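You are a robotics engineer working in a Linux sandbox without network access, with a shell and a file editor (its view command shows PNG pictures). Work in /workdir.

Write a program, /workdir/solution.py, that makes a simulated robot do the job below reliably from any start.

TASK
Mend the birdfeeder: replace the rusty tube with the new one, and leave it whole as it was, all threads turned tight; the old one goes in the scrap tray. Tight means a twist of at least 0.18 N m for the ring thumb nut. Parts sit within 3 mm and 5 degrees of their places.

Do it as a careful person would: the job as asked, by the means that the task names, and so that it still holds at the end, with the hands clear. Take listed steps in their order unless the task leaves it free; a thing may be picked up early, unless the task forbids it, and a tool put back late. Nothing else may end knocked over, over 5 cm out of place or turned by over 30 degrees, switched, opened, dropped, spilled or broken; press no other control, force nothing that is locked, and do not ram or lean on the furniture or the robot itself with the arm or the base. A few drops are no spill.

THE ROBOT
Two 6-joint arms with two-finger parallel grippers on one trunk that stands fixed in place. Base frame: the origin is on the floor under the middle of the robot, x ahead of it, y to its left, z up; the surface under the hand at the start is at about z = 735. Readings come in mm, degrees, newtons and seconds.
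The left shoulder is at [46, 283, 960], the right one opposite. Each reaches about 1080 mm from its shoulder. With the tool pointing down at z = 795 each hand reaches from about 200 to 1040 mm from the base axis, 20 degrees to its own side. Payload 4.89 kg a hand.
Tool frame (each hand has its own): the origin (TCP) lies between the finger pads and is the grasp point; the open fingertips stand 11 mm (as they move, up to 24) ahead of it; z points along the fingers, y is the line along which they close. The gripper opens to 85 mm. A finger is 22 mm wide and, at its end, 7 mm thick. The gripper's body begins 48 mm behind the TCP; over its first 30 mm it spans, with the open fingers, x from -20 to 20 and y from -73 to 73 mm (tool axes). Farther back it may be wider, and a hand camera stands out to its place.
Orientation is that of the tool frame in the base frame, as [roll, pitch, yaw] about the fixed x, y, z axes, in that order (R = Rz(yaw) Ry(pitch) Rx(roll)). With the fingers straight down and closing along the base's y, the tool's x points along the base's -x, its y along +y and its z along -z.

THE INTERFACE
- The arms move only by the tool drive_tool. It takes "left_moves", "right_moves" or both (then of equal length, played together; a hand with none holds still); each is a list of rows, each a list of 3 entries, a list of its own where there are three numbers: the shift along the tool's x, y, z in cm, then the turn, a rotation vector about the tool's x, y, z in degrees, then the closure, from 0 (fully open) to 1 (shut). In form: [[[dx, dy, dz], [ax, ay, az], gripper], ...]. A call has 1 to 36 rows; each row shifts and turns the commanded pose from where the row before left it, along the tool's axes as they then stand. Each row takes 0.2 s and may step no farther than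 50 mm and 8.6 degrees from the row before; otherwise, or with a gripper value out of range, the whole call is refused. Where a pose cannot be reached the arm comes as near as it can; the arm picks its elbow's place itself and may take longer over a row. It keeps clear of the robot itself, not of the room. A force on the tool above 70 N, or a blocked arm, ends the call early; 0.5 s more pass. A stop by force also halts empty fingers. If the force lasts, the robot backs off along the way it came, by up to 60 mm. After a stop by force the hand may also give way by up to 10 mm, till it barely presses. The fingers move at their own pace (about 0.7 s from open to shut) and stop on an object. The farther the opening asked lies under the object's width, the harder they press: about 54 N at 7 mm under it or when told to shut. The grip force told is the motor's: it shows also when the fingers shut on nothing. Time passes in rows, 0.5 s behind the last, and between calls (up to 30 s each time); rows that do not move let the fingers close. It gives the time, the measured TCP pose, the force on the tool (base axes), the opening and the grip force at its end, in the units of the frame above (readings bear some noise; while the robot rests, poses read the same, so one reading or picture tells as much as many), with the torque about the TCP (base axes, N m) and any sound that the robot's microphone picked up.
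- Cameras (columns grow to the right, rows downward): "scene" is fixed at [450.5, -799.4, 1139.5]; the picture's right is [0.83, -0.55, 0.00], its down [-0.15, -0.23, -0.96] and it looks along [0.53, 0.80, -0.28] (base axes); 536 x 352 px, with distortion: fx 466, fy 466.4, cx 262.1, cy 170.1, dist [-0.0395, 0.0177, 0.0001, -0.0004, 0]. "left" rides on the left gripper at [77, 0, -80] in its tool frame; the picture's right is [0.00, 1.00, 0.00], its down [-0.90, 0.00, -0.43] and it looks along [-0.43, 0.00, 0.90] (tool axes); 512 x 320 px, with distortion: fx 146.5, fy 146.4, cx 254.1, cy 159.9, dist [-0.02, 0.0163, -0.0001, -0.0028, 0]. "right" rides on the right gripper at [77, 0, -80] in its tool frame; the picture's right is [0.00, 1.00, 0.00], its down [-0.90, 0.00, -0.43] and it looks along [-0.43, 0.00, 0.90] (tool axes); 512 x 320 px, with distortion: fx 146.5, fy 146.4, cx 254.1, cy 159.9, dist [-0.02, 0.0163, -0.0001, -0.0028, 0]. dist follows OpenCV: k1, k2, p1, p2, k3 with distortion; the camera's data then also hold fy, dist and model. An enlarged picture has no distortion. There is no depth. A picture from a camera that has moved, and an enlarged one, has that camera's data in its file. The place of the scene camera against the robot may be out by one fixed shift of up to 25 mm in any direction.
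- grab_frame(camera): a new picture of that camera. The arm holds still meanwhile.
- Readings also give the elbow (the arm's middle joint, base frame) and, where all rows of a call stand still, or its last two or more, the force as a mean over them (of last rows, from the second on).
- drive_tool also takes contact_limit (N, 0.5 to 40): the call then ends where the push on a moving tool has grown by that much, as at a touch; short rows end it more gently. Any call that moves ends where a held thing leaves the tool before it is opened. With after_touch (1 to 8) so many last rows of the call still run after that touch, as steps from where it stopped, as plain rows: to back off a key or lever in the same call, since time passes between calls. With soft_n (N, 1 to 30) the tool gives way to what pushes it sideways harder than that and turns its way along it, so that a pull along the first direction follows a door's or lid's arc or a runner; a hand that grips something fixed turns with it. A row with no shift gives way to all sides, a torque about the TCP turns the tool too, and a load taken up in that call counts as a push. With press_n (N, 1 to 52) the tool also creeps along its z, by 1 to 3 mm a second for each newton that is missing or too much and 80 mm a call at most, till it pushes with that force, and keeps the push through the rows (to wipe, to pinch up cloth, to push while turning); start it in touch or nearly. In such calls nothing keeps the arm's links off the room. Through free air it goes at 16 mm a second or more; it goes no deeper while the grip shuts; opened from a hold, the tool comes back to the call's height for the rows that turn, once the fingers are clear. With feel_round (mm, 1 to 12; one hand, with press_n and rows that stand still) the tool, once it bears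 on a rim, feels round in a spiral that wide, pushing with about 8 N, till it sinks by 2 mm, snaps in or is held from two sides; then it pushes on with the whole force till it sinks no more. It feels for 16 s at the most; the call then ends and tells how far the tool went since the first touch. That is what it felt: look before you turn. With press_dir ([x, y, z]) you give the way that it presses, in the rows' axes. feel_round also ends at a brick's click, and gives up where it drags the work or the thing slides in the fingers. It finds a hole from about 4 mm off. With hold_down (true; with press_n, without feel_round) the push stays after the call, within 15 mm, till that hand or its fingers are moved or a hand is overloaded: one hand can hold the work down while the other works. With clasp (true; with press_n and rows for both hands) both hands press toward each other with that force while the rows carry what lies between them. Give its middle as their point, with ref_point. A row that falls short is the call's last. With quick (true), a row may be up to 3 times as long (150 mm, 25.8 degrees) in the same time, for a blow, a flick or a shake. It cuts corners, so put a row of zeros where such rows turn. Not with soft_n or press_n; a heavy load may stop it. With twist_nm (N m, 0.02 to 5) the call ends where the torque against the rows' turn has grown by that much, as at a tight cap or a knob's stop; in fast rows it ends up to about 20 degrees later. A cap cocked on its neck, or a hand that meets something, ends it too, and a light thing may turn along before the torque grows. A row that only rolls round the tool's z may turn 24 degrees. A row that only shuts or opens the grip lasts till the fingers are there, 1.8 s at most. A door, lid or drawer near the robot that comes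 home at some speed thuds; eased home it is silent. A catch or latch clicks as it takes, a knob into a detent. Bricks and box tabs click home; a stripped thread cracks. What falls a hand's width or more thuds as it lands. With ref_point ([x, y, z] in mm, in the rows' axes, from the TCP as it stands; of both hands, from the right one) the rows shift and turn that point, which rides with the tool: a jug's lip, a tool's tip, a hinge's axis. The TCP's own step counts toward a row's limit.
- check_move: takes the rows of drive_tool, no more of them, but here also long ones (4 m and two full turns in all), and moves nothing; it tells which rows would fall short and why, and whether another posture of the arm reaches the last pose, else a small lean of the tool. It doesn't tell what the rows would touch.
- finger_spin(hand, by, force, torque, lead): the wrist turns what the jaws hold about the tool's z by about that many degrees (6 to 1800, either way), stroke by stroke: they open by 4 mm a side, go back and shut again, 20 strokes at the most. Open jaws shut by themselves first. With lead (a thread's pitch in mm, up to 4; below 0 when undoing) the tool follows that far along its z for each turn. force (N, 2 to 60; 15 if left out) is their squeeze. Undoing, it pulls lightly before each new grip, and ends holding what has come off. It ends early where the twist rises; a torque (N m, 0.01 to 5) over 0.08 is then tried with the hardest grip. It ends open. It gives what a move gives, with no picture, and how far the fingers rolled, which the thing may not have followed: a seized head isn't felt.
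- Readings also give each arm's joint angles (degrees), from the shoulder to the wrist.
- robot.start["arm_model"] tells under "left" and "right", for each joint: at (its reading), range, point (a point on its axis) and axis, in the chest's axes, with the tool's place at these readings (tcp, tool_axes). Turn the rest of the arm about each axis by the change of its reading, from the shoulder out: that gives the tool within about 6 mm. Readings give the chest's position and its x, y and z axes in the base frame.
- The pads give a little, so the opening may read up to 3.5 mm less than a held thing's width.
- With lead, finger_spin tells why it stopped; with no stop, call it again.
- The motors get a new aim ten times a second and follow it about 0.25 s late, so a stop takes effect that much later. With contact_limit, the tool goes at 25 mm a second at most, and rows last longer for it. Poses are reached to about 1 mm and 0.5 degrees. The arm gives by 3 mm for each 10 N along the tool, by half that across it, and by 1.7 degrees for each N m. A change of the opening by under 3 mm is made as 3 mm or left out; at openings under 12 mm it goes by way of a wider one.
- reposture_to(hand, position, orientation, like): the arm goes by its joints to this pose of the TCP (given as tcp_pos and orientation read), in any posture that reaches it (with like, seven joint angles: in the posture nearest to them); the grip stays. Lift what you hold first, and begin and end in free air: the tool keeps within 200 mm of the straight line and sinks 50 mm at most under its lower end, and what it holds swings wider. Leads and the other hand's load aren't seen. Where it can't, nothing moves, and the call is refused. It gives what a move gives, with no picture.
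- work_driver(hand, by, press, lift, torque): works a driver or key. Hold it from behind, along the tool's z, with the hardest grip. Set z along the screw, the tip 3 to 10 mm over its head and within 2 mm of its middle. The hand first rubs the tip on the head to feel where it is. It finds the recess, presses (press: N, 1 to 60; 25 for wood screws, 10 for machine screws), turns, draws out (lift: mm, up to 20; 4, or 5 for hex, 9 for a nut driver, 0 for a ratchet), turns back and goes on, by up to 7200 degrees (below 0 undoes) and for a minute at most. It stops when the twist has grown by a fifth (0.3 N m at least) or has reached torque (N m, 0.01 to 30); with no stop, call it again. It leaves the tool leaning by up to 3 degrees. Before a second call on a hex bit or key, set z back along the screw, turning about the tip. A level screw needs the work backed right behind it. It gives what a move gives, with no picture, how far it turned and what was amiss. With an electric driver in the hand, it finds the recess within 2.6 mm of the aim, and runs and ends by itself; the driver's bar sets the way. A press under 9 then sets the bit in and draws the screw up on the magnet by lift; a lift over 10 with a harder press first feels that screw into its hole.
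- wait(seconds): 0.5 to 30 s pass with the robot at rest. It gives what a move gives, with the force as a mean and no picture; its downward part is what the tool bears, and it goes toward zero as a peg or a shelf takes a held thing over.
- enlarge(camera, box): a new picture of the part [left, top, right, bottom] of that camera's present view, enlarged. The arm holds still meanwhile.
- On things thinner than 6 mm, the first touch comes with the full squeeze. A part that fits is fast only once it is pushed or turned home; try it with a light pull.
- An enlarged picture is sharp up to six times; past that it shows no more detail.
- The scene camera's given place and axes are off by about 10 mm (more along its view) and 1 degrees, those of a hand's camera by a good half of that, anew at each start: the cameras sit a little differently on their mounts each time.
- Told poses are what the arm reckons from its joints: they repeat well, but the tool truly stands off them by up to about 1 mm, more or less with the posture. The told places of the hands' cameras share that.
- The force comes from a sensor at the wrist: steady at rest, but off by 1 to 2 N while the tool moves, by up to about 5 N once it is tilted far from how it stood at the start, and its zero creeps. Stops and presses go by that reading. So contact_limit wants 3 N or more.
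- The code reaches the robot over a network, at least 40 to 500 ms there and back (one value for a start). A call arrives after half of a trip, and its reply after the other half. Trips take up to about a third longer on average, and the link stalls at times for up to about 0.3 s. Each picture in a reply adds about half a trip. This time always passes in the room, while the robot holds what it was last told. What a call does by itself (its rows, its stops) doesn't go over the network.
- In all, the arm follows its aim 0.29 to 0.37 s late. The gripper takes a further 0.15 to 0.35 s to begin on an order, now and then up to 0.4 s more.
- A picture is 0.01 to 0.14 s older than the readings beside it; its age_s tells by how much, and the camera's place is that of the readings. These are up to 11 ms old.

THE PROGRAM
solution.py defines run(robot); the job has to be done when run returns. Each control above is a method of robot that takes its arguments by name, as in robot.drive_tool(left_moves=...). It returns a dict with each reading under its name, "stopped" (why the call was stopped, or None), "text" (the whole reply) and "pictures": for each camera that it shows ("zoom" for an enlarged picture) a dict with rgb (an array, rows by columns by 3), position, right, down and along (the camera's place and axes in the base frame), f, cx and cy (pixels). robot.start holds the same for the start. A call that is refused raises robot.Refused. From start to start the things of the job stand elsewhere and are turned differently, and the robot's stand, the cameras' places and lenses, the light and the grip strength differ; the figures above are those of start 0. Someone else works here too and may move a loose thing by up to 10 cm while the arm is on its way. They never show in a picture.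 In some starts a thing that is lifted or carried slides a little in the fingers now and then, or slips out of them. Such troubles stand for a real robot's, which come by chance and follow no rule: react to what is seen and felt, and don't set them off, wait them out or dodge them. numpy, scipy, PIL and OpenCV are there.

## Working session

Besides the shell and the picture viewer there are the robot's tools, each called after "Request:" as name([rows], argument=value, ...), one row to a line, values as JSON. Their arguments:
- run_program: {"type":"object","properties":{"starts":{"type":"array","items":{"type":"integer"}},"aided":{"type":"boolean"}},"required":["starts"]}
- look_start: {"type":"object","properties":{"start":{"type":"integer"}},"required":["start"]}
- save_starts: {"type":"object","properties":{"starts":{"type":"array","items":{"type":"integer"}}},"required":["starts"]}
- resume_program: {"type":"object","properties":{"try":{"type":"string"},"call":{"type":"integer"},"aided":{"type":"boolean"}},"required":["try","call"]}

Start 0 reads:
time_s: 0.0
left_tcp_pos: [506.2, 241.0, 1121.0]
left_orientation: [-180.0, 0.0, -180.0]
left_wrist_force: [0.1, 0.1, 0.1]
left_moment: [-0.02, 0.01, -0.01]
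left_width: 85.2
left_gripper_force: 0.0
left_joint angles: [5.7, -4.1, 0.0, 97.1, 93.1, 90.0, 5.7]
left_elbow: [29.1, 416.1, 1384.2]
right_tcp_pos: [561.5, -304.9, 1049.1]
right_orientation: [179.8, 0.0, 179.6]
right_wrist_force: [0.0, 0.0, 0.1]
right_moment: [-0.01, -0.01, -0.01]
right_width: 85.2
right_gripper_force: 0.1
right_joint angles: [-2.2, 2.2, 0.0, 101.6, 103.8, 89.8, -1.8]
right_elbow: [75.9, -414.1, 1384.9]
chest position: [0.1, -0.0, 960.0]
chest axes: [[1.0, 0.0, 0.0], [0.0, 1.0, 0.0], [0.0, 0.0, 1.0]]
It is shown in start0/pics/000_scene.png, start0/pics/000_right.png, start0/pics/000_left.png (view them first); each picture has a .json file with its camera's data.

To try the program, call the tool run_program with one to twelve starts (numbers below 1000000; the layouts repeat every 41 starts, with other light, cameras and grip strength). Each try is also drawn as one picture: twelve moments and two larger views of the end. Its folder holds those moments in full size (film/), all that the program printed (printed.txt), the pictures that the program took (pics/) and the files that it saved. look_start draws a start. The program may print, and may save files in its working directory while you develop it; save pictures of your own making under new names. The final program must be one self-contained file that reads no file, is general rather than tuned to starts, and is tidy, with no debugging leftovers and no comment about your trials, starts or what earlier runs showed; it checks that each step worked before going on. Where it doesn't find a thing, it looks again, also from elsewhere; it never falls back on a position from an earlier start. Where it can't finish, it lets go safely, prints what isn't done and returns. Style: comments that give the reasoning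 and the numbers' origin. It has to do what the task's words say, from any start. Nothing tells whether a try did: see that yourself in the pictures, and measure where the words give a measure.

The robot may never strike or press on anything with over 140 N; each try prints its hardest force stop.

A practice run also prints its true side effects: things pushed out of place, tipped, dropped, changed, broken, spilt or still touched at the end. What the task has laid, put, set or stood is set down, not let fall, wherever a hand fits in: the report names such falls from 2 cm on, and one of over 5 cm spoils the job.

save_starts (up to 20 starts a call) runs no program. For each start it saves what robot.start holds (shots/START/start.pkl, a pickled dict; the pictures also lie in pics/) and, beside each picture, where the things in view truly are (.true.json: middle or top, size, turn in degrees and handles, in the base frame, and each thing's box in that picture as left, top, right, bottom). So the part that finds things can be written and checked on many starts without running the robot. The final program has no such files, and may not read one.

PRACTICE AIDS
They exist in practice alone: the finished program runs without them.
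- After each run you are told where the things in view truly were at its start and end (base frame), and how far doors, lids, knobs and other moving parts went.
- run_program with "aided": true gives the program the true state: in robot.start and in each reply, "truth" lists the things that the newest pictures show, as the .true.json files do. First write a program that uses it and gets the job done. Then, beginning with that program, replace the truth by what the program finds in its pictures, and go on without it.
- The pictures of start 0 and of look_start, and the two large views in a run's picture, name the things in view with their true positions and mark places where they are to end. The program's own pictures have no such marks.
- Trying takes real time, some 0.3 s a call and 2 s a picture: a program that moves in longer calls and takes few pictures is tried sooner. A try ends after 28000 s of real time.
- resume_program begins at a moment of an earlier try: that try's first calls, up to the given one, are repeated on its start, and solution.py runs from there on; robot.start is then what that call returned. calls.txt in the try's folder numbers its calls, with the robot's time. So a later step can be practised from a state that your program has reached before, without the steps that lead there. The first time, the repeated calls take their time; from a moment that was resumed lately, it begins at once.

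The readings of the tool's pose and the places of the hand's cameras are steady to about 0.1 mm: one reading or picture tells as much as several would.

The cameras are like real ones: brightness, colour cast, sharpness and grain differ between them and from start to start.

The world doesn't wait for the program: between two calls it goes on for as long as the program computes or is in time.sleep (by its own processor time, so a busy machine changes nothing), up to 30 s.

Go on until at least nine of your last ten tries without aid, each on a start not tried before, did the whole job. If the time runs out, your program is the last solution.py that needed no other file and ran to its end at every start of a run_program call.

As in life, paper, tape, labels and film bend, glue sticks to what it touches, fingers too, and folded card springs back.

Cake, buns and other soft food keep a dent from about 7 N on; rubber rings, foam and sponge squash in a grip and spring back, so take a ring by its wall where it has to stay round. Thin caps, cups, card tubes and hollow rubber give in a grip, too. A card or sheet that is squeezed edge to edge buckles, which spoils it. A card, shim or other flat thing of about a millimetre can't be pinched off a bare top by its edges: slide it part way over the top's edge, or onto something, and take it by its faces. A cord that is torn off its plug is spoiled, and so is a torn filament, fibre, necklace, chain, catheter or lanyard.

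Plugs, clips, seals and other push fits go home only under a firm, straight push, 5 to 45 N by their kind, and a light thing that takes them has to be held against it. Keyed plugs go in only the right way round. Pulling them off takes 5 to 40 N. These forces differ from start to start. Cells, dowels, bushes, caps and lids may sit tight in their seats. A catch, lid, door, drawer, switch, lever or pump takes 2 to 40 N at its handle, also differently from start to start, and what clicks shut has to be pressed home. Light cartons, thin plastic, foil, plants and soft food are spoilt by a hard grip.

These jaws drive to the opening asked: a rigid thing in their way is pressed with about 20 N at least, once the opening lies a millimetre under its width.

```bash
cd /workdir; ls -laR . | head -50; cat start0/pics/*.json; nproc; free -g
```

```text
.:
total 16
drwxr-xr-x  4 agent agent 4096 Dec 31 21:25 .
drwxr-xr-x 22 root  root  4096 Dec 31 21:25 ..
drwxr-xr-x  2 agent agent 4096 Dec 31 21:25 pics
drwxr-xr-x  3 agent agent 4096 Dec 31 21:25 start0

./pics:
total 8
drwxr-xr-x 2 agent agent 4096 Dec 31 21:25 .
drwxr-xr-x 4 agent agent 4096 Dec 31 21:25 ..

./start0:
total 12
drwxr-xr-x 3 agent agent 4096 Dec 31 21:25 .
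drwxr-xr-x 4 agent agent 4096 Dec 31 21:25 ..
drwxr-xr-x 2 agent agent 4096 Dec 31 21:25 pics

./start0/pics:
total 696
drwxr-xr-x 2 agent agent   4096 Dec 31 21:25 .
drwxr-xr-x 3 agent agent   4096 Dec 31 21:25 ..
-rw-r--r-- 1 agent agent    273 Jan  1  1970 000_left.json
-rw-r--r-- 1 agent agent 196809 Jan  1  1970 000_left.png
-rw-r--r-- 1 agent agent    271 Jan  1  1970 000_right.json
-rw-r--r-- 1 agent agent 230849 Jan  1  1970 000_right.png
-rw-r--r-- 1 agent agent    276 Jan  1  1970 000_scene.json
-rw-r--r-- 1 agent agent 255935 Jan  1  1970 000_scene.png
{"position": [429.0, 241.2, 1201.1], "right": [-0.0003, 1.0, -0.0025], "down": [0.9021, 0.0013, 0.4315], "along": [0.4315, -0.0021, -0.9021], "f": 146.5, "cx": 254.1, "cy": 159.9, "fy": 146.4, "dist": [-0.02, 0.0163, -0.0001, -0.0028, 0], "model": "radial", "age_s": 0.025}{"position": [484.0, -304.3, 1129.1], "right": [0.0076, 1.0, 0.0011], "down": [0.9023, -0.0073, 0.431], "along": [0.431, -0.0022, -0.9024], "f": 146.5, "cx": 254.1, "cy": 159.9, "fy": 146.4, "dist": [-0.02, 0.0163, -0.0001, -0.0028, 0], "model": "radial", "age_s": 0.038}{"position": [450.5, -799.4, 1139.5], "right": [0.8333, -0.5528, 0.0], "down": [-0.1542, -0.2324, -0.9603], "along": [0.5308, 0.8003, -0.2789], "f": 466.0, "cx": 262.1, "cy": 170.1, "fy": 466.4, "dist": [-0.0395, 0.0177, 0.0001, -0.0004, 0], "model": "radial", "age_s": 0.038}2
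               total        used        free      shared  buff/cache   available
Mem:               3           0           3           0           0           3
Swap:              0           0           0
```

View /workdir/start0/pics/000_scene.png

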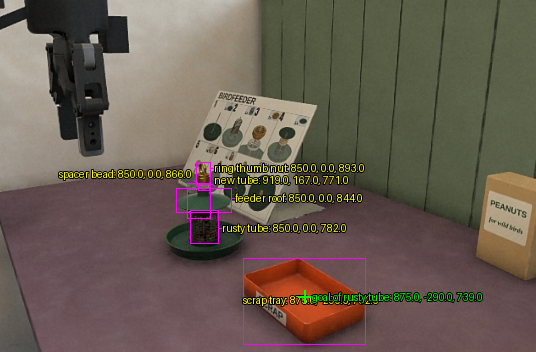

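View /workdir/start0/pics/000_right.png

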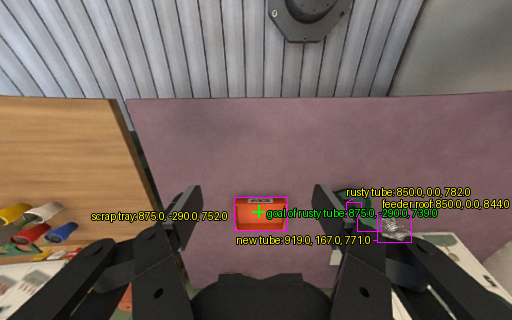

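View /workdir/start0/pics/000_left.png

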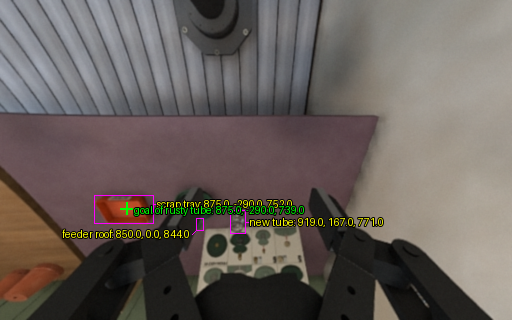

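Request:
save_starts(starts=[0,1,2,3,4,5,6,7,8,9,10,11,12,13,14,15,16,17,18,19])

```text
shots/0: start.pkl, pics/000_scene.true.json, pics/000_right.true.json, pics/000_left.true.json
shots/1: start.pkl, pics/000_scene.true.json, pics/000_right.true.json, pics/000_left.true.json
shots/2: start.pkl, pics/000_scene.true.json, pics/000_right.true.json, pics/000_left.true.json
shots/3: start.pkl, pics/000_scene.true.json, pics/000_right.true.json, pics/000_left.true.json
shots/4: start.pkl, pics/000_scene.true.json, pics/000_right.true.json, pics/000_left.true.json
shots/5: start.pkl, pics/000_scene.true.json, pics/000_right.true.json, pics/000_left.true.json
shots/6: start.pkl, pics/000_scene.true.json, pics/000_right.true.json, pics/000_left.true.json
shots/7: start.pkl, pics/000_scene.true.json, pics/000_right.true.json, pics/000_left.true.json
shots/8: start.pkl, pics/000_scene.true.json, pics/000_right.true.json, pics/000_left.true.json
shots/9: start.pkl, pics/000_scene.true.json, pics/000_right.true.json, pics/000_left.true.json
shots/10: start.pkl, pics/000_scene.true.json, pics/000_right.true.json, pics/000_left.true.json
shots/11: start.pkl, pics/000_scene.true.json, pics/000_right.true.json, pics/000_left.true.json
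shots/12: start.pkl, pics/000_scene.true.json, pics/000_right.true.json, pics/000_left.true.json
shots/13: start.pkl, pics/000_scene.true.json, pics/000_right.true.json, pics/000_left.true.json
shots/14: start.pkl, pics/000_scene.true.json, pics/000_right.true.json, pics/000_left.true.json
shots/15: start.pkl, pics/000_scene.true.json, pics/000_right.true.json, pics/000_left.true.json
shots/16: start.pkl, pics/000_scene.true.json, pics/000_right.true.json, pics/000_left.true.json
shots/17: start.pkl, pics/000_scene.true.json, pics/000_right.true.json, pics/000_left.true.json
shots/18: start.pkl, pics/000_scene.true.json, pics/000_right.true.json, pics/000_left.true.json
shots/19: start.pkl, pics/000_scene.true.json, pics/000_right.true.json, pics/000_left.true.json
```

Request:
look_start(start=1)

```text
time_s: 0.0
left_tcp_pos: [645.6, 390.8, 1073.4]
left_orientation: [-180.0, -0.1, 180.0]
left_wrist_force: [0.2, 0.2, 0.3]
left_moment: [-0.01, 0.04, 0.01]
left_width: 85.1
left_gripper_force: 0.0
left_joint angles: [-10.4, 11.4, 0.0, 87.6, 98.9, 90.0, -10.4]
left_elbow: [144.1, 428.0, 1376.9]
right_tcp_pos: [616.9, -174.5, 1067.8]
right_orientation: [-180.0, 0.0, 180.0]
right_wrist_force: [-0.1, -0.1, -0.1]
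right_moment: [0.01, -0.01, 0.0]
right_width: 85.1
right_gripper_force: 0.0
right_joint angles: [11.1, 14.5, 0.0, 84.5, 99.0, 90.0, 11.1]
right_elbow: [163.1, -393.0, 1371.0]
chest position: [-0.0, 0.1, 959.9]
chest axes: [[1.0, -0.0002, 0.0], [0.0002, 1.0, 0.0], [0.0, 0.0, 1.0]]
pictures: runs/002_start1/pics/000_scene.png, runs/002_start1/pics/000_right.png, runs/002_start1/pics/000_left.png
```

```bash
cd /workdir; for f in shots/0/pics/*.true.json; do echo $f; cat $f; echo; done; python3 -c "
import pickle
d=pickle.load(open('shots/0/start.pkl','rb'))
for k,v in d.items():
    if k=='pictures':
        for c,p in v.items(): print(c,{a:(b if a!='rgb' else b.shape) for a,b in p.items()})
    else: print(k,':',v)
"; python3 -V; pip list 2>/dev/null
```

```text
shots/0/pics/000_left.true.json
{"time_s": 0.0, "things": [{"name": "new tube", "centre": [919.0, 167.0, 771.0], "size": [54.0, 54.0, 72.0], "yaw": -68.0, "tilt": 0, "foot_top_z": [735.0, 807.0], "box": [230, 210, 245, 233]}, {"name": "feeder roof", "centre": [850.0, 0.0, 844.0], "size": [110.0, 110.0, 29.0], "yaw": -90.0, "tilt": 0, "foot_top_z": [830.0, 859.0], "box": [196, 218, 203, 230]}, {"name": "spacer bead", "centre": [850.0, 0.0, 866.0], "size": [21.0, 22.0, 14.0], "yaw": -90.0, "tilt": 0, "foot_top_z": [859.0, 873.0]}, {"name": "ring thumb nut", "centre": [850.0, 0.0, 893.0], "size": [29.0, 26.0, 40.0], "yaw": -90.0, "tilt": 0, "foot_top_z": [873.0, 913.0]}, {"name": "rusty tube", "centre": [850.0, 0.0, 782.0], "size": [54.0, 54.0, 72.0], "yaw": -90.0, "tilt": 0, "foot_top_z": [746.0, 818.0]}, {"name": "scrap", "top": [875.0, -290.0, 739.0], "size": [164.0, 114.0], "yaw": -90.0}, {"name": "scrap tray", "centre": [875.0, -290.0, 752.0], "size": [170.0, 120.0, 35.0], "yaw": -90.0, "tilt": 0, "foot_top_z":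 [735.0, 770.0], "box": [94, 195, 153, 223]}]}
shots/0/pics/000_right.true.json
{"time_s": 0.0, "things": [{"name": "new tube", "centre": [919.0, 167.0, 771.0], "size": [54.0, 54.0, 72.0], "yaw": -68.0, "tilt": 0, "foot_top_z": [735.0, 807.0], "box": [377, 213, 411, 242]}, {"name": "feeder roof", "centre": [850.0, 0.0, 844.0], "size": [110.0, 110.0, 29.0], "yaw": -90.0, "tilt": 0, "foot_top_z": [830.0, 859.0], "box": [357, 214, 381, 231]}, {"name": "spacer bead", "centre": [850.0, 0.0, 866.0], "size": [21.0, 22.0, 14.0], "yaw": -90.0, "tilt": 0, "foot_top_z": [859.0, 873.0]}, {"name": "ring thumb nut", "centre": [850.0, 0.0, 893.0], "size": [29.0, 26.0, 40.0], "yaw": -90.0, "tilt": 0, "foot_top_z": [873.0, 913.0]}, {"name": "rusty tube", "centre": [850.0, 0.0, 782.0], "size": [54.0, 54.0, 72.0], "yaw": -90.0, "tilt": 0, "foot_top_z": [746.0, 818.0], "box": [346, 202, 361, 216]}, {"name": "scrap", "top": [875.0, -290.0, 739.0], "size": [164.0, 114.0], "yaw": -90.0}, {"name": "scrap tray", "centre": [875.0, -290.0, 752.0], "size": [170.0, 120.0, 35.0], "yaw": -90.0, "tilt": 0, "foot_top_z": [735.0, 770.0], "box": [234, 197, 287, 231]}]}
shots/0/pics/000_scene.true.json
{"time_s": 0.0, "things": [{"name": "new tube", "centre": [919.0, 167.0, 771.0], "size": [54.0, 54.0, 72.0], "yaw": -68.0, "tilt": 0, "foot_top_z": [735.0, 807.0], "box": [187, 183, 210, 218]}, {"name": "feeder roof", "centre": [850.0, 0.0, 844.0], "size": [110.0, 110.0, 29.0], "yaw": -90.0, "tilt": 0, "foot_top_z": [830.0, 859.0], "box": [176, 188, 231, 212]}, {"name": "spacer bead", "centre": [850.0, 0.0, 866.0], "size": [21.0, 22.0, 14.0], "yaw": -90.0, "tilt": 0, "foot_top_z": [859.0, 873.0], "box": [198, 183, 209, 190]}, {"name": "ring thumb nut", "centre": [850.0, 0.0, 893.0], "size": [29.0, 26.0, 40.0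], "yaw": -90.0, "tilt": 0, "foot_top_z": [873.0, 913.0], "box": [196, 162, 210, 184]}, {"name": "rusty tube", "centre": [850.0, 0.0, 782.0], "size": [54.0, 54.0, 72.0], "yaw": -90.0, "tilt": 0, "foot_top_z": [746.0, 818.0], "box": [190, 210, 218, 243]}, {"name": "scrap", "top": [875.0, -290.0, 739.0], "size": [164.0, 114.0], "yaw": -90.0}, {"name": "scrap tray", "centre": [875.0, -290.0, 752.0], "size": [170.0, 120.0, 35.0], "yaw": -90.0, "tilt": 0, "foot_top_z": [735.0, 770.0], "box": [243, 258, 365, 344]}]}
stopped : None
text : time_s: 0.0
left_tcp_pos: [506.2, 241.0, 1121.0]
left_orientation: [-180.0, 0.0, -180.0]
left_wrist_force: [0.1, 0.1, 0.1]
left_moment: [-0.02, 0.01, -0.01]
left_width: 85.2
left_gripper_force: 0.0
left_joint angles: [5.7, -4.1, 0.0, 97.1, 93.1, 90.0, 5.7]
left_elbow: [29.1, 416.1, 1384.2]
right_tcp_pos: [561.5, -304.9, 1049.1]
right_orientation: [179.8, 0.0, 179.6]
right_wrist_force: [0.0, 0.0, 0.1]
right_moment: [-0.01, -0.01, -0.01]
right_width: 85.2
right_gripper_force: 0.1
right_joint angles: [-2.2, 2.2, 0.0, 101.6, 103.8, 89.8, -1.8]
right_elbow: [75.9, -414.1, 1384.9]
chest position: [0.1, -0.0, 960.0]
chest axes: [[1.0, 0.0, 0.0], [0.0, 1.0, 0.0], [0.0, 0.0, 1.0]]
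time_s : 0.0
left_tcp_pos : [506.2, 241.0, 1121.0]
left_orientation : [-180.0, 0.0, -180.0]
left_wrist_force : [0.1, 0.1, 0.1]
left_moment : [-0.02, 0.01, -0.01]
left_width : 85.2
left_gripper_force : 0.0
left_joint angles : [5.7, -4.1, 0.0, 97.1, 93.1, 90.0, 5.7]
left_elbow : [29.1, 416.1, 1384.2]
right_tcp_pos : [561.5, -304.9, 1049.1]
right_orientation : [179.8, 0.0, 179.6]
right_wrist_force : [0.0, 0.0, 0.1]
right_moment : [-0.01, -0.01, -0.01]
right_width : 85.2
right_gripper_force : 0.1
right_joint angles : [-2.2, 2.2, 0.0, 101.6, 103.8, 89.8, -1.8]
right_elbow : [75.9, -414.1, 1384.9]
chest position : [0.1, -0.0, 960.0]
chest axes : [[1.0, 0.0, 0.0], [0.0, 1.0, 0.0], [0.0, 0.0, 1.0]]
scene {'position': array([ 450.5, -799.4, 1139.5]), 'right': array([ 0.8333, -0.5528,  0.    ]), 'down': array([-0.1542, -0.2324, -0.9603]), 'along': array([ 0.5308,  0.8003, -0.2789]), 'f': 466.0, 'cx': 262.1, 'cy': 170.1, 'fy': 466.4, 'dist': array([-0.0395,  0.0177,  0.0001, -0.0004,  0.    ]), 'model': 'radial', 'age_s': 0.038, 'rgb': (352, 536, 3)}
right {'position': array([ 484. , -304.3, 1129.1]), 'right': array([0.0076, 1.    , 0.0011]), 'down': array([ 0.9023, -0.0073,  0.431 ]), 'along': array([ 0.431 , -0.0022, -0.9024]), 'f': 146.5, 'cx': 254.1, 'cy': 159.9, 'fy': 146.4, 'dist': array([-0.02  ,  0.0163, -0.0001, -0.0028,  0.    ]), 'model': 'radial', 'age_s': 0.038, 'rgb': (320, 512, 3)}
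left {'position': array([ 429. ,  241.2, 1201.1]), 'right': array([-3.0e-04,  1.0e+00, -2.5e-03]), 'down': array([0.9021, 0.0013, 0.4315]), 'along': array([ 0.4315, -0.0021, -0.9021]), 'f': 146.5, 'cx': 254.1, 'cy': 159.9, 'fy': 146.4, 'dist': array([-0.02  ,  0.0163, -0.0001, -0.0028,  0.    ]), 'model': 'radial', 'age_s': 0.025, 'rgb': (320, 512, 3)}
arm_model : {'left': {'at': [5.66, -4.06, 0.01, 97.13, 93.1, 89.97, 5.66], 'range': [[-170.0, 170.0], [-95.0, 112.0], [0.0, 0.0], [2.0, 164.0], [-66.0, 273.0], [-170.0, 170.0], [-175.0, 175.0]], 'point': [[60.0, 420.0, 0.0], [46.4, 282.7, 0.0], [46.4, 282.7, 0.0], [29.3, 416.0, 423.9], [418.9, 377.4, 403.0], [406.3, 251.0, 403.0], [505.9, 241.1, 303.0]], 'axis': [[0.0, 0.0, -1.0], [0.0986, 0.9951, 0.0], [0.0, 0.0, 0.0], [0.0986, 0.9951, 0.0], [-0.0986, -0.9951, 0.0], [0.9951, -0.0986, 0.0006], [-0.0006, 0.0005, 1.0]], 'slides': [False, False, False, False, False, False, False], 'tcp': [506.0, 241.0, 161.0], 'tool_axes': [[-1.0, -0.0001, -0.0006], [-0.0001, 1.0, -0.0005], [0.0006, -0.0005, -1.0]]}, 'right': {'at': [-2.24, 2.17, 0.0, 101.65, 103.81, 89.81, -1.8], 'range': [[-170.0, 170.0], [-95.0, 112.0], [0.0, 0.0], [2.0, 164.0], [-66.0, 273.0], [-170.0, 170.0], [-175.0, 175.0]], 'point': [[60.0, -420.0, 0.0], [65.4, -282.1, 0.0], [65.4, -282.1, 0.0], [76.3, -413.6, 424.7], [456.7, -428.5, 331.1], [461.7, -301.6, 331.1], [561.6, -305.2, 231.1]], 'axis': [[0.0, 0.0, 1.0], [0.0392, 0.9992, 0.0], [0.0, 0.0, 0.0], [0.0392, 0.9992, 0.0], [-0.0392, -0.9992, 0.0], [-0.9992, 0.0392, 0.0], [0.0001, 0.0032, -1.0]], 'slides': [False, False, False, False, False, False, False], 'tcp': [561.6, -304.8, 89.1], 'tool_axes': [[-1.0, 0.0077, -0.0001], [0.0077, 1.0, 0.0032], [0.0001, 0.0032, -1.0]]}}
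Python 3.13.15
```

View /workdir/runs/002_start1/pics/000_scene.png

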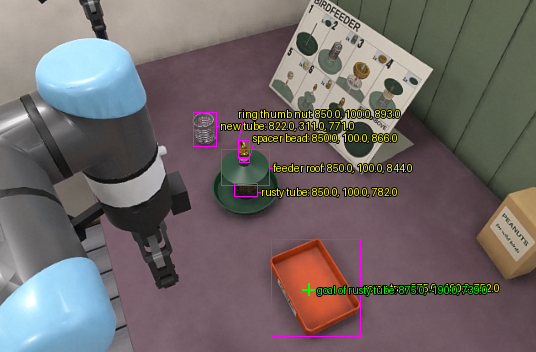

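Request:
save_starts(starts=[20,21,22,23,24,25,26,27,28,29,30,31,32,33,34,35,36,37,38,39])

```text
shots/20: start.pkl, pics/000_scene.true.json, pics/000_right.true.json, pics/000_left.true.json
shots/21: start.pkl, pics/000_scene.true.json, pics/000_right.true.json, pics/000_left.true.json
shots/22: start.pkl, pics/000_scene.true.json, pics/000_right.true.json, pics/000_left.true.json
shots/23: start.pkl, pics/000_scene.true.json, pics/000_right.true.json, pics/000_left.true.json
shots/24: start.pkl, pics/000_scene.true.json, pics/000_right.true.json, pics/000_left.true.json
shots/25: start.pkl, pics/000_scene.true.json, pics/000_right.true.json, pics/000_left.true.json
shots/26: start.pkl, pics/000_scene.true.json, pics/000_right.true.json, pics/000_left.true.json
shots/27: start.pkl, pics/000_scene.true.json, pics/000_right.true.json, pics/000_left.true.json
shots/28: start.pkl, pics/000_scene.true.json, pics/000_right.true.json, pics/000_left.true.json
shots/29: start.pkl, pics/000_scene.true.json, pics/000_right.true.json, pics/000_left.true.json
shots/30: start.pkl, pics/000_scene.true.json, pics/000_right.true.json, pics/000_left.true.json
shots/31: start.pkl, pics/000_scene.true.json, pics/000_right.true.json, pics/000_left.true.json
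shots/32: start.pkl, pics/000_scene.true.json, pics/000_right.true.json, pics/000_left.true.json
shots/33: start.pkl, pics/000_scene.true.json, pics/000_right.true.json, pics/000_left.true.json
shots/34: start.pkl, pics/000_scene.true.json, pics/000_right.true.json, pics/000_left.true.json
shots/35: start.pkl, pics/000_scene.true.json, pics/000_right.true.json, pics/000_left.true.json
shots/36: start.pkl, pics/000_scene.true.json, pics/000_right.true.json, pics/000_left.true.json
shots/37: start.pkl, pics/000_scene.true.json, pics/000_right.true.json, pics/000_left.true.json
shots/38: start.pkl, pics/000_scene.true.json, pics/000_right.true.json, pics/000_left.true.json
shots/39: start.pkl, pics/000_scene.true.json, pics/000_right.true.json, pics/000_left.true.json
```

```bash
cd /workdir; cat > tab.py <<'E'
import pickle,json,glob,numpy as np
for s in range(40):
    d=pickle.load(open(f'shots/{s}/start.pkl','rb'))
    T={}
    for f in glob.glob(f'shots/{s}/pics/*.true.json'):
        for t in json.load(open(f))['things']: T[t['name']]=t
    def c(n):
        t=T.get(n)
        return None if t is None else (t.get('centre'),t['size'],t['yaw'])
    print(s,'L',d['left_tcp_pos'],'R',d['right_tcp_pos'],'cam',d['pictures']['scene']['position'],d['pictures']['scene']['f'],d['pictures']['left']['f'],d['pictures']['left']['rgb'].shape,d['pictures']['scene']['rgb'].shape)
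    print('    ',' '.join(f"{n}:{c(n)}" for n in T if n not in('scrap',)).replace('.0',''))
E
python3 tab.py
```

```text
0 L [506.2, 241.0, 1121.0] R [561.5, -304.9, 1049.1] cam [ 450.5 -799.4 1139.5] 466.0 146.5 (320, 512, 3) (352, 536, 3)
     new tube:([919, 167, 771], [54, 54, 72], -68) feeder roof:([850, 0, 844], [110, 110, 29], -90) spacer bead:([850, 0, 866], [21, 22, 14], -90) ring thumb nut:([850, 0, 893], [29, 26, 40], -90) rusty tube:([850, 0, 782], [54, 54, 72], -90) scrap tray:([875, -290, 752], [170, 120, 35], -90)
1 L [645.6, 390.8, 1073.4] R [616.9, -174.5, 1067.8] cam [ 647.6 -485.2 1545.4] 415.8 146.5 (320, 512, 3) (352, 536, 3)
     new tube:([822, 311, 771], [54, 54, 72], 136) feeder roof:([850, 100, 844], [110, 110, 29], -90) spacer bead:([850, 100, 866], [21, 22, 14], -90) ring thumb nut:([850, 100, 893], [29, 26, 40], -90) rusty tube:([850, 100, 782], [54, 54, 72], -90) scrap tray:([875, -190, 752], [170, 120, 35], -90)
2 L [501.8, 250.0, 1094.7] R [545.1, -128.5, 1138.8] cam [ 258.9 -189.3 1647.9] 466.0 146.5 (320, 512, 3) (352, 536, 3)
     new tube:([860, 270, 771], [54, 54, 72], -18) feeder roof:([850, 100, 844], [110, 110, 29], -90) spacer bead:([850, 100, 866], [21, 22, 14], -90) ring thumb nut:([850, 100, 893], [29, 26, 40], -90) rusty tube:([850, 100, 782], [54, 54, 72], -90)
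3 L [508.0, 345.9, 1086.2] R [584.5, -212.7, 1075.4] cam [ 662.1 -591.1 1414.9] 355.6 146.5 (320, 512, 3) (352, 536, 3)
     new tube:([818, 398, 771], [54, 54, 72], -45) feeder roof:([750, 100, 844], [110, 110, 29], -90) spacer bead:([750, 100, 866], [21, 22, 14], -90) ring thumb nut:([750, 100, 893], [29, 26, 40], -90) rusty tube:([750, 100, 782], [54, 54, 72], -90) scrap tray:([775, -190, 752], [170, 120, 35], -90)
4 L [594.8, 361.5, 1143.5] R [656.3, -228.7, 1056.3] cam [ -37.7 -850.  1145.1] 466.0 146.5 (320, 512, 3) (352, 536, 3)
     new tube:([738, 309, 771], [54, 54, 72], -89) feeder roof:([750, 100, 844], [110, 110, 29], -90) spacer bead:([750, 100, 866], [21, 22, 14], -90) ring thumb nut:([750, 100, 893], [29, 26, 40], -90) rusty tube:([750, 100, 782], [54, 54, 72], -90) scrap tray:([775, -190, 752], [170, 120, 35], -90)
5 L [492.0, 268.2, 1114.8] R [584.3, -200.2, 1080.1] cam [  62.  -398.5 1196.7] 466.0 146.5 (320, 512, 3) (352, 536, 3)
     new tube:([727, 285, 771], [54, 54, 72], -156) feeder roof:([800, 150, 844], [110, 110, 29], -90) spacer bead:([800, 150, 866], [21, 22, 14], -90) ring thumb nut:([800, 150, 893], [29, 26, 40], -90) rusty tube:([800, 150, 782], [54, 54, 72], -90) scrap tray:([825, -140, 752], [170, 120, 35], -90)
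6 L [504.3, 245.3, 1124.3] R [520.9, -206.6, 1117.1] cam [ -65.3 -877.  1261. ] 466.0 146.5 (320, 512, 3) (352, 536, 3)
     new tube:([896, 153, 771], [54, 54, 72], -147) feeder roof:([800, 0, 844], [110, 110, 29], -90) spacer bead:([800, 0, 866], [21, 22, 14], -90) ring thumb nut:([800, 0, 893], [29, 26, 40], -90) rusty tube:([800, 0, 782], [54, 54, 72], -90)
7 L [580.4, 237.0, 1088.2] R [565.7, -259.9, 1155.9] cam [ 206.  -299.4 1543.3] 466.0 146.5 (320, 512, 3) (352, 536, 3)
     new tube:([833, 220, 771], [54, 54, 72], 52) feeder roof:([800, 50, 844], [110, 110, 29], -90) spacer bead:([800, 50, 866], [21, 22, 14], -90) ring thumb nut:([800, 50, 893], [29, 26, 40], -90) rusty tube:([800, 50, 782], [54, 54, 72], -90) birdfeeder dish:([800, 50, 809], [158, 162, 148], -90)
8 L [656.8, 211.2, 1069.9] R [661.5, -320.9, 1096.2] cam [ 627.4 -607.2 1508.9] 404.1 146.5 (320, 512, 3) (352, 536, 3)
     new tube:([870, 153, 771], [54, 54, 72], -167) feeder roof:([850, 0, 844], [110, 110, 29], -90) spacer bead:([850, 0, 866], [21, 22, 14], -90) ring thumb nut:([850, 0, 893], [29, 26, 40], -90) rusty tube:([850, 0, 782], [54, 54, 72], -90) scrap tray:([875, -290, 752], [170, 120, 35], -90) birdfeeder dish:([850, 0, 809], [158, 162, 148], -90)
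9 L [534.1, 170.6, 1139.5] R [661.1, -356.9, 1081.4] cam [  272.3 -1162.   1206.2] 466.0 146.5 (320, 512, 3) (352, 536, 3)
     new tube:([752, 138, 771], [54, 54, 72], 116) feeder roof:([800, -50, 844], [110, 110, 29], -90) spacer bead:([800, -50, 866], [21, 22, 14], -90) ring thumb nut:([800, -50, 893], [29, 26, 40], -90) rusty tube:([800, -50, 782], [54, 54, 72], -90) scrap tray:([825, -340, 752], [170, 120, 35], -90)
10 L [543.7, 133.6, 1113.3] R [653.9, -388.6, 1059.9] cam [ 113.3 -673.9 1160.2] 466.0 146.5 (320, 512, 3) (352, 536, 3)
     new tube:([730, 125, 771], [54, 54, 72], 136) feeder roof:([800, -50, 844], [110, 110, 29], -90) spacer bead:([800, -50, 866], [21, 22, 14], -90) ring thumb nut:([800, -50, 893], [29, 26, 40], -90) rusty tube:([800, -50, 782], [54, 54, 72], -90) scrap tray:([825, -340, 752], [170, 120, 35], -90)
11 L [631.2, 427.5, 1063.5] R [605.2, -131.3, 1082.4] cam [ 164.2 -384.  1525.4] 466.0 146.5 (320, 512, 3) (352, 536, 3)
     new tube:([581, 294, 771], [54, 54, 72], -166) feeder roof:([700, 150, 844], [110, 110, 29], -90) spacer bead:([700, 150, 866], [21, 22, 14], -90) ring thumb nut:([700, 150, 893], [29, 26, 40], -90) rusty tube:([700, 150, 782], [54, 54, 72], -90) scrap tray:([725, -140, 752], [170, 120, 35], -90) leaflet:([928, 423, 868], [420, 193, 265], -93) birdfeeder dish:([700, 150, 809], [158, 162, 148], -90)
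12 L [478.5, 291.6, 1144.3] R [532.4, -176.5, 1101.5] cam [ 486.1 -563.4 1486.7] 401.4 146.5 (320, 512, 3) (352, 536, 3)
     new tube:([700, 249, 771], [54, 54, 72], 111) feeder roof:([750, 50, 844], [110, 110, 29], -90) spacer bead:([750, 50, 866], [21, 22, 14], -90) ring thumb nut:([750, 50, 893], [29, 26, 40], -90) rusty tube:([750, 50, 782], [54, 54, 72], -90) scrap tray:([775, -240, 752], [170, 120, 35], -90)
13 L [546.6, 416.7, 1101.7] R [550.9, -102.5, 1083.7] cam [ 515.2 -522.1 1448.1] 411.0 146.5 (320, 512, 3) (352, 536, 3)
     new tube:([764, 407, 771], [54, 54, 72], 67) feeder roof:([750, 150, 844], [110, 110, 29], -90) spacer bead:([750, 150, 866], [21, 22, 14], -90) ring thumb nut:([750, 150, 893], [29, 26, 40], -90) rusty tube:([750, 150, 782], [54, 54, 72], -90) scrap tray:([775, -140, 752], [170, 120, 35], -90)
14 L [560.5, 245.1, 1078.9] R [608.9, -312.3, 1064.4] cam [  695.7 -1051.8  1568.2] 466.0 146.5 (320, 512, 3) (352, 536, 3)
     new tube:([780, 185, 771], [54, 54, 72], 148) feeder roof:([800, 0, 844], [110, 110, 29], -90) spacer bead:([800, 0, 866], [21, 22, 14], -90) ring thumb nut:([800, 0, 893], [29, 26, 40], -90) rusty tube:([800, 0, 782], [54, 54, 72], -90) scrap tray:([825, -290, 752], [170, 120, 35], -90)
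15 L [594.1, 278.6, 1133.8] R [509.9, -232.2, 1063.8] cam [ -84.9 -966.9 1178.6] 466.0 146.5 (320, 512, 3) (352, 536, 3)
     new tube:([645, 168, 771], [54, 54, 72], -14) feeder roof:([750, 0, 844], [110, 110, 29], -90) spacer bead:([750, 0, 866], [21, 22, 14], -90) ring thumb nut:([750, 0, 893], [29, 26, 40], -90) rusty tube:([750, 0, 782], [54, 54, 72], -90) scrap tray:([775, -290, 752], [170, 120, 35], -90)
16 L [664.4, 426.3, 1095.1] R [543.5, -136.7, 1146.2] cam [ 468.  -542.5 1493.2] 430.3 146.5 (320, 512, 3) (352, 536, 3)
     new tube:([887, 212, 771], [54, 54, 72], -47) feeder roof:([750, 100, 844], [110, 110, 29], -90) spacer bead:([750, 100, 866], [21, 22, 14], -90) ring thumb nut:([750, 100, 893], [29, 26, 40], -90) rusty tube:([750, 100, 782], [54, 54, 72], -90)
17 L [518.3, 376.6, 1144.4] R [540.3, -149.0, 1153.4] cam [ 429.4 -573.3 1349.4] 423.6 146.5 (320, 512, 3) (352, 536, 3)
     new tube:([942, 295, 771], [54, 54, 72], 149) feeder roof:([750, 150, 844], [110, 110, 29], -90) spacer bead:([750, 150, 866], [21, 22, 14], -90) ring thumb nut:([750, 150, 893], [29, 26, 40], -90) rusty tube:([750, 150, 782], [54, 54, 72], -90)
18 L [540.1, 149.9, 1135.4] R [590.1, -246.4, 1134.3] cam [   99.2 -1109.4  1231.8] 466.0 146.5 (320, 512, 3) (352, 536, 3)
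     new tube:([667, 108, 771], [54, 54, 72], -67) feeder roof:([750, -50, 844], [110, 110, 29], -90) spacer bead:([750, -50, 866], [21, 22, 14], -90) ring thumb nut:([750, -50, 893], [29, 26, 40], -90) rusty tube:([750, -50, 782], [54, 54, 72], -90) scrap tray:([775, -340, 752], [170, 120, 35], -90)
19 L [555.6, 298.6, 1047.1] R [530.9, -179.6, 1136.0] cam [  63.4 -466.1 1232. ] 466.0 146.5 (320, 512, 3) (352, 536, 3)
     new tube:([690, 310, 771], [54, 54, 72], 20) feeder roof:([700, 100, 844], [110, 110, 29], -90) spacer bead:([700, 100, 866], [21, 22, 14], -90) ring thumb nut:([700, 100, 893], [29, 26, 40], -90) rusty tube:([700, 100, 782], [54, 54, 72], -90) birdfeeder dish:([700, 100, 809], [158, 162, 148], -90) scrap tray:([725, -190, 752], [170, 120, 35], -90)
20 L [528.5, 187.8, 1140.8] R [591.8, -226.4, 1136.0] cam [  63.2 -578.5 1067. ] 466.0 146.5 (320, 512, 3) (352, 536, 3)
     new tube:([699, 300, 771], [54, 54, 72], -7) brass collar:([700, 0, 820], [55, 55, 19], -90) feeder roof:([700, 0, 844], [110, 110, 29], -90) spacer bead:([700, 0, 866], [21, 22, 14], -90) ring thumb nut:([700, 0, 893], [29, 26, 40], -90) rusty tube:([700, 0, 782], [54, 54, 72], -90) scrap tray:([725, -290, 752], [170, 120, 35], -90)
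21 L [683.5, 285.5, 1059.4] R [653.4, -326.0, 1059.6] cam [ 679.3 -814.4 1209.7] 376.3 146.5 (320, 512, 3) (352, 536, 3)
     new tube:([858, 180, 771], [54, 54, 72], 7) feeder roof:([750, 0, 844], [110, 110, 29], -90) spacer bead:([750, 0, 866], [21, 22, 14], -90) ring thumb nut:([750, 0, 893], [29, 26, 40], -90) rusty tube:([750, 0, 782], [54, 54, 72], -90) scrap tray:([775, -290, 752], [170, 120, 35], -90) birdfeeder dish:([750, 0, 809], [158, 162, 148], -90)
22 L [608.3, 393.4, 1100.0] R [645.9, -218.8, 1081.9] cam [ 125.  -577.2 1660.1] 466.0 146.5 (320, 512, 3) (352, 536, 3)
     new tube:([891, 341, 771], [54, 54, 72], 67) feeder roof:([850, 150, 844], [110, 110, 29], -90) spacer bead:([850, 150, 866], [21, 22, 14], -90) ring thumb nut:([850, 150, 893], [29, 26, 40], -90) rusty tube:([850, 150, 782], [54, 54, 72], -90) scrap tray:([875, -140, 752], [170, 120, 35], -90)
23 L [616.0, 313.7, 1092.8] R [531.4, -176.9, 1105.1] cam [ 548.9 -890.6 1511.5] 466.0 146.5 (320, 512, 3) (352, 536, 3)
     new tube:([787, 278, 771], [54, 54, 72], -106) feeder roof:([800, 150, 844], [110, 110, 29], -90) spacer bead:([800, 150, 866], [21, 22, 14], -90) ring thumb nut:([800, 150, 893], [29, 26, 40], -90) rusty tube:([800, 150, 782], [54, 54, 72], -90) birdfeeder dish:([800, 150, 809], [158, 162, 148], -90)
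24 L [558.5, 331.2, 1071.5] R [542.1, -143.7, 1155.3] cam [  41.4 -887.1 1369.6] 466.0 146.5 (320, 512, 3) (352, 536, 3)
     new tube:([737, 194, 771], [54, 54, 72], 156) feeder roof:([750, 50, 844], [110, 110, 29], -90) spacer bead:([750, 50, 866], [21, 22, 14], -90) ring thumb nut:([750, 50, 893], [29, 26, 40], -90) rusty tube:([750, 50, 782], [54, 54, 72], -90)
25 L [572.6, 157.2, 1076.2] R [685.3, -379.7, 1066.8] cam [ -21.6 -593.  1170.8] 466.0 146.5 (320, 512, 3) (352, 536, 3)
     new tube:([609, 81, 771], [54, 54, 72], 7) feeder roof:([800, 0, 844], [110, 110, 29], -90) spacer bead:([800, 0, 866], [21, 22, 14], -90) ring thumb nut:([800, 0, 893], [29, 26, 40], -90) rusty tube:([800, 0, 782], [54, 54, 72], -90) scrap tray:([825, -290, 752], [170, 120, 35], -90) birdfeeder dish:([800, 0, 809], [158, 162, 148], -90)
26 L [617.6, 275.5, 1107.6] R [585.5, -215.4, 1152.7] cam [ 207.5 -631.3 1235.6] 466.0 146.5 (320, 512, 3) (352, 536, 3)
     new tube:([703, 220, 771], [54, 54, 72], 84) feeder roof:([750, 50, 844], [110, 110, 29], -90) spacer bead:([750, 50, 866], [21, 22, 14], -90) ring thumb nut:([750, 50, 893], [29, 26, 40], -90) rusty tube:([750, 50, 782], [54, 54, 72], -90) birdfeeder dish:([750, 50, 809], [158, 162, 148], -90)
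27 L [556.4, 242.8, 1155.0] R [568.1, -285.9, 1071.8] cam [ 552.  -716.8 1390.4] 438.8 146.5 (320, 512, 3) (352, 536, 3)
     new tube:([812, 223, 771], [54, 54, 72], 29) feeder roof:([850, 0, 844], [110, 110, 29], -90) spacer bead:([850, 0, 866], [21, 22, 14], -90) ring thumb nut:([850, 0, 893], [29, 26, 40], -90) rusty tube:([850, 0, 782], [54, 54, 72], -90) scrap tray:([875, -290, 752], [170, 120, 35], -90)
28 L [535.2, 166.8, 1131.6] R [514.2, -223.0, 1151.8] cam [ 396.9 -628.2 1457.3] 466.0 146.5 (320, 512, 3) (352, 536, 3)
     new tube:([827, 157, 771], [54, 54, 72], -69) feeder roof:([850, 0, 844], [110, 110, 29], -90) spacer bead:([850, 0, 866], [21, 22, 14], -90) ring thumb nut:([850, 0, 893], [29, 26, 40], -90) rusty tube:([850, 0, 782], [54, 54, 72], -90)
29 L [648.8, 315.7, 1052.6] R [499.9, -254.3, 1132.8] cam [ 375.3 -648.6 1390. ] 436.7 146.5 (320, 512, 3) (352, 536, 3)
     new tube:([743, 237, 771], [54, 54, 72], 118) feeder roof:([750, 0, 844], [110, 110, 29], -90) spacer bead:([750, 0, 866], [21, 22, 14], -90) ring thumb nut:([750, 0, 893], [29, 26, 40], -90) rusty tube:([750, 0, 782], [54, 54, 72], -90)
30 L [502.9, 247.8, 1128.9] R [599.0, -261.5, 1108.6] cam [ 296.3 -778.1 1120.3] 466.0 146.5 (320, 512, 3) (352, 536, 3)
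     new tube:([689, 251, 771], [54, 54, 72], 106) feeder roof:([750, 0, 844], [110, 110, 29], -90) spacer bead:([750, 0, 866], [21, 22, 14], -90) ring thumb nut:([750, 0, 893], [29, 26, 40], -90) rusty tube:([750, 0, 782], [54, 54, 72], -90) scrap tray:([775, -290, 752], [170, 120, 35], -90)
31 L [594.4, 254.8, 1138.0] R [542.0, -342.5, 1072.0] cam [ 681.  -767.8 1405.2] 381.3 146.5 (320, 512, 3) (352, 536, 3)
     new tube:([786, 132, 771], [54, 54, 72], -115) feeder roof:([850, -50, 844], [110, 110, 29], -90) spacer bead:([850, -50, 866], [21, 22, 14], -90) ring thumb nut:([850, -50, 893], [29, 26, 40], -90) rusty tube:([850, -50, 782], [54, 54, 72], -90)
32 L [536.7, 373.5, 1140.4] R [580.6, -178.4, 1124.2] cam [ 614.7 -483.2 1507.2] 381.9 146.5 (320, 512, 3) (352, 536, 3)
     new tube:([867, 340, 771], [54, 54, 72], -120) feeder roof:([800, 150, 844], [110, 110, 29], -90) spacer bead:([800, 150, 866], [21, 22, 14], -90) ring thumb nut:([800, 150, 893], [29, 26, 40], -90) rusty tube:([800, 150, 782], [54, 54, 72], -90)
33 L [613.4, 296.3, 1130.7] R [613.2, -173.0, 1090.7] cam [ 256.1 -643.3 1110.1] 466.0 146.5 (320, 512, 3) (352, 536, 3)
     new tube:([784, 226, 771], [54, 54, 72], -151) feeder roof:([800, 50, 844], [110, 110, 29], -90) spacer bead:([800, 50, 866], [21, 22, 14], -90) ring thumb nut:([800, 50, 893], [29, 26, 40], -90) rusty tube:([800, 50, 782], [54, 54, 72], -90) scrap tray:([825, -240, 752], [170, 120, 35], -90)
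34 L [541.8, 144.6, 1151.2] R [541.0, -322.5, 1119.7] cam [ 531.8 -628.3 1547.6] 406.9 146.5 (320, 512, 3) (352, 536, 3)
     new tube:([704, 95, 771], [54, 54, 72], -118) feeder roof:([750, -50, 844], [110, 110, 29], -90) spacer bead:([750, -50, 866], [21, 22, 14], -90) ring thumb nut:([750, -50, 893], [29, 26, 40], -90) rusty tube:([750, -50, 782], [54, 54, 72], -90) scrap tray:([775, -340, 752], [170, 120, 35], -90)
35 L [531.8, 293.5, 1063.6] R [546.4, -124.9, 1141.3] cam [ 182.8 -240.6 1474.5] 466.0 146.5 (320, 512, 3) (352, 536, 3)
     new tube:([835, 322, 771], [54, 54, 72], -1) feeder roof:([750, 150, 844], [110, 110, 29], -90) spacer bead:([750, 150, 866], [21, 22, 14], -90) ring thumb nut:([750, 150, 893], [29, 26, 40], -90) rusty tube:([750, 150, 782], [54, 54, 72], -90) birdfeeder dish:([750, 150, 809], [158, 162, 148], -90)
36 L [541.0, 149.2, 1048.2] R [650.1, -272.2, 1072.8] cam [  89.4 -560.4 1089.1] 466.0 146.5 (320, 512, 3) (352, 536, 3)
     new tube:([780, 103, 771], [54, 54, 72], -155) brass collar:([850, -50, 820], [55, 55, 19], -90) feeder roof:([850, -50, 844], [110, 110, 29], -90) spacer bead:([850, -50, 866], [21, 22, 14], -90) ring thumb nut:([850, -50, 893], [29, 26, 40], -90) rusty tube:([850, -50, 782], [54, 54, 72], -90) scrap tray:([875, -340, 752], [170, 120, 35], -90) birdfeeder dish:([850, -50, 809], [158, 162, 148], -90)
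37 L [606.6, 138.7, 1096.3] R [631.2, -276.1, 1121.1] cam [ -17.6 -530.1 1198.5] 466.0 146.5 (320, 512, 3) (352, 536, 3)
     new tube:([678, -57, 771], [54, 54, 72], 76) feeder roof:([850, -50, 844], [110, 110, 29], -90) spacer bead:([850, -50, 866], [21, 22, 14], -90) ring thumb nut:([850, -50, 893], [29, 26, 40], -90) rusty tube:([850, -50, 782], [54, 54, 72], -90)
38 L [533.5, 171.8, 1075.3] R [623.3, -232.0, 1088.3] cam [ 229.8 -683.3 1069.7] 466.0 146.5 (320, 512, 3) (352, 536, 3)
     new tube:([779, 175, 771], [54, 54, 72], -88) brass collar:([800, 0, 820], [55, 55, 19], -90) feeder roof:([800, 0, 844], [110, 110, 29], -90) spacer bead:([800, 0, 866], [21, 22, 14], -90) ring thumb nut:([800, 0, 893], [29, 26, 40], -90) rusty tube:([800, 0, 782], [54, 54, 72], -90) scrap tray:([825, -290, 752], [170, 120, 35], -90)
39 L [591.8, 275.0, 1116.4] R [547.4, -119.9, 1129.0] cam [  26.  -508.4 1269.3] 466.0 146.5 (320, 512, 3) (352, 536, 3)
     new tube:([593, 315, 771], [54, 54, 72], -65) feeder roof:([700, 100, 844], [110, 110, 29], -90) spacer bead:([700, 100, 866], [21, 22, 14], -90) ring thumb nut:([700, 100, 893], [29, 26, 40], -90) rusty tube:([700, 100, 782], [54, 54, 72], -90) birdfeeder dish:([700, 100, 809], [158, 162, 148], -90) scrap tray:([725, -190, 752], [170, 120, 35], -90)
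```

```bash
cd /workdir; mkdir -p v; python3 -c "
import pickle,numpy as np,cv2
for k in range(2):
  ims=[]
  for s in range(k*20,k*20+20):
    d=pickle.load(open(f'shots/{s}/start.pkl','rb'))
    im=cv2.resize(d['pictures']['scene']['rgb'],(480,315)).copy()
    cv2.putText(im,str(s),(5,20),0,0.7,(255,255,0),2)
    ims.append(im)
  M=np.vstack([np.hstack(ims[i*4:i*4+4]) for i in range(5)])
  cv2.imwrite(f'v/m{k}.png',M[...,::-1])
"
```

```text
(no output)
```

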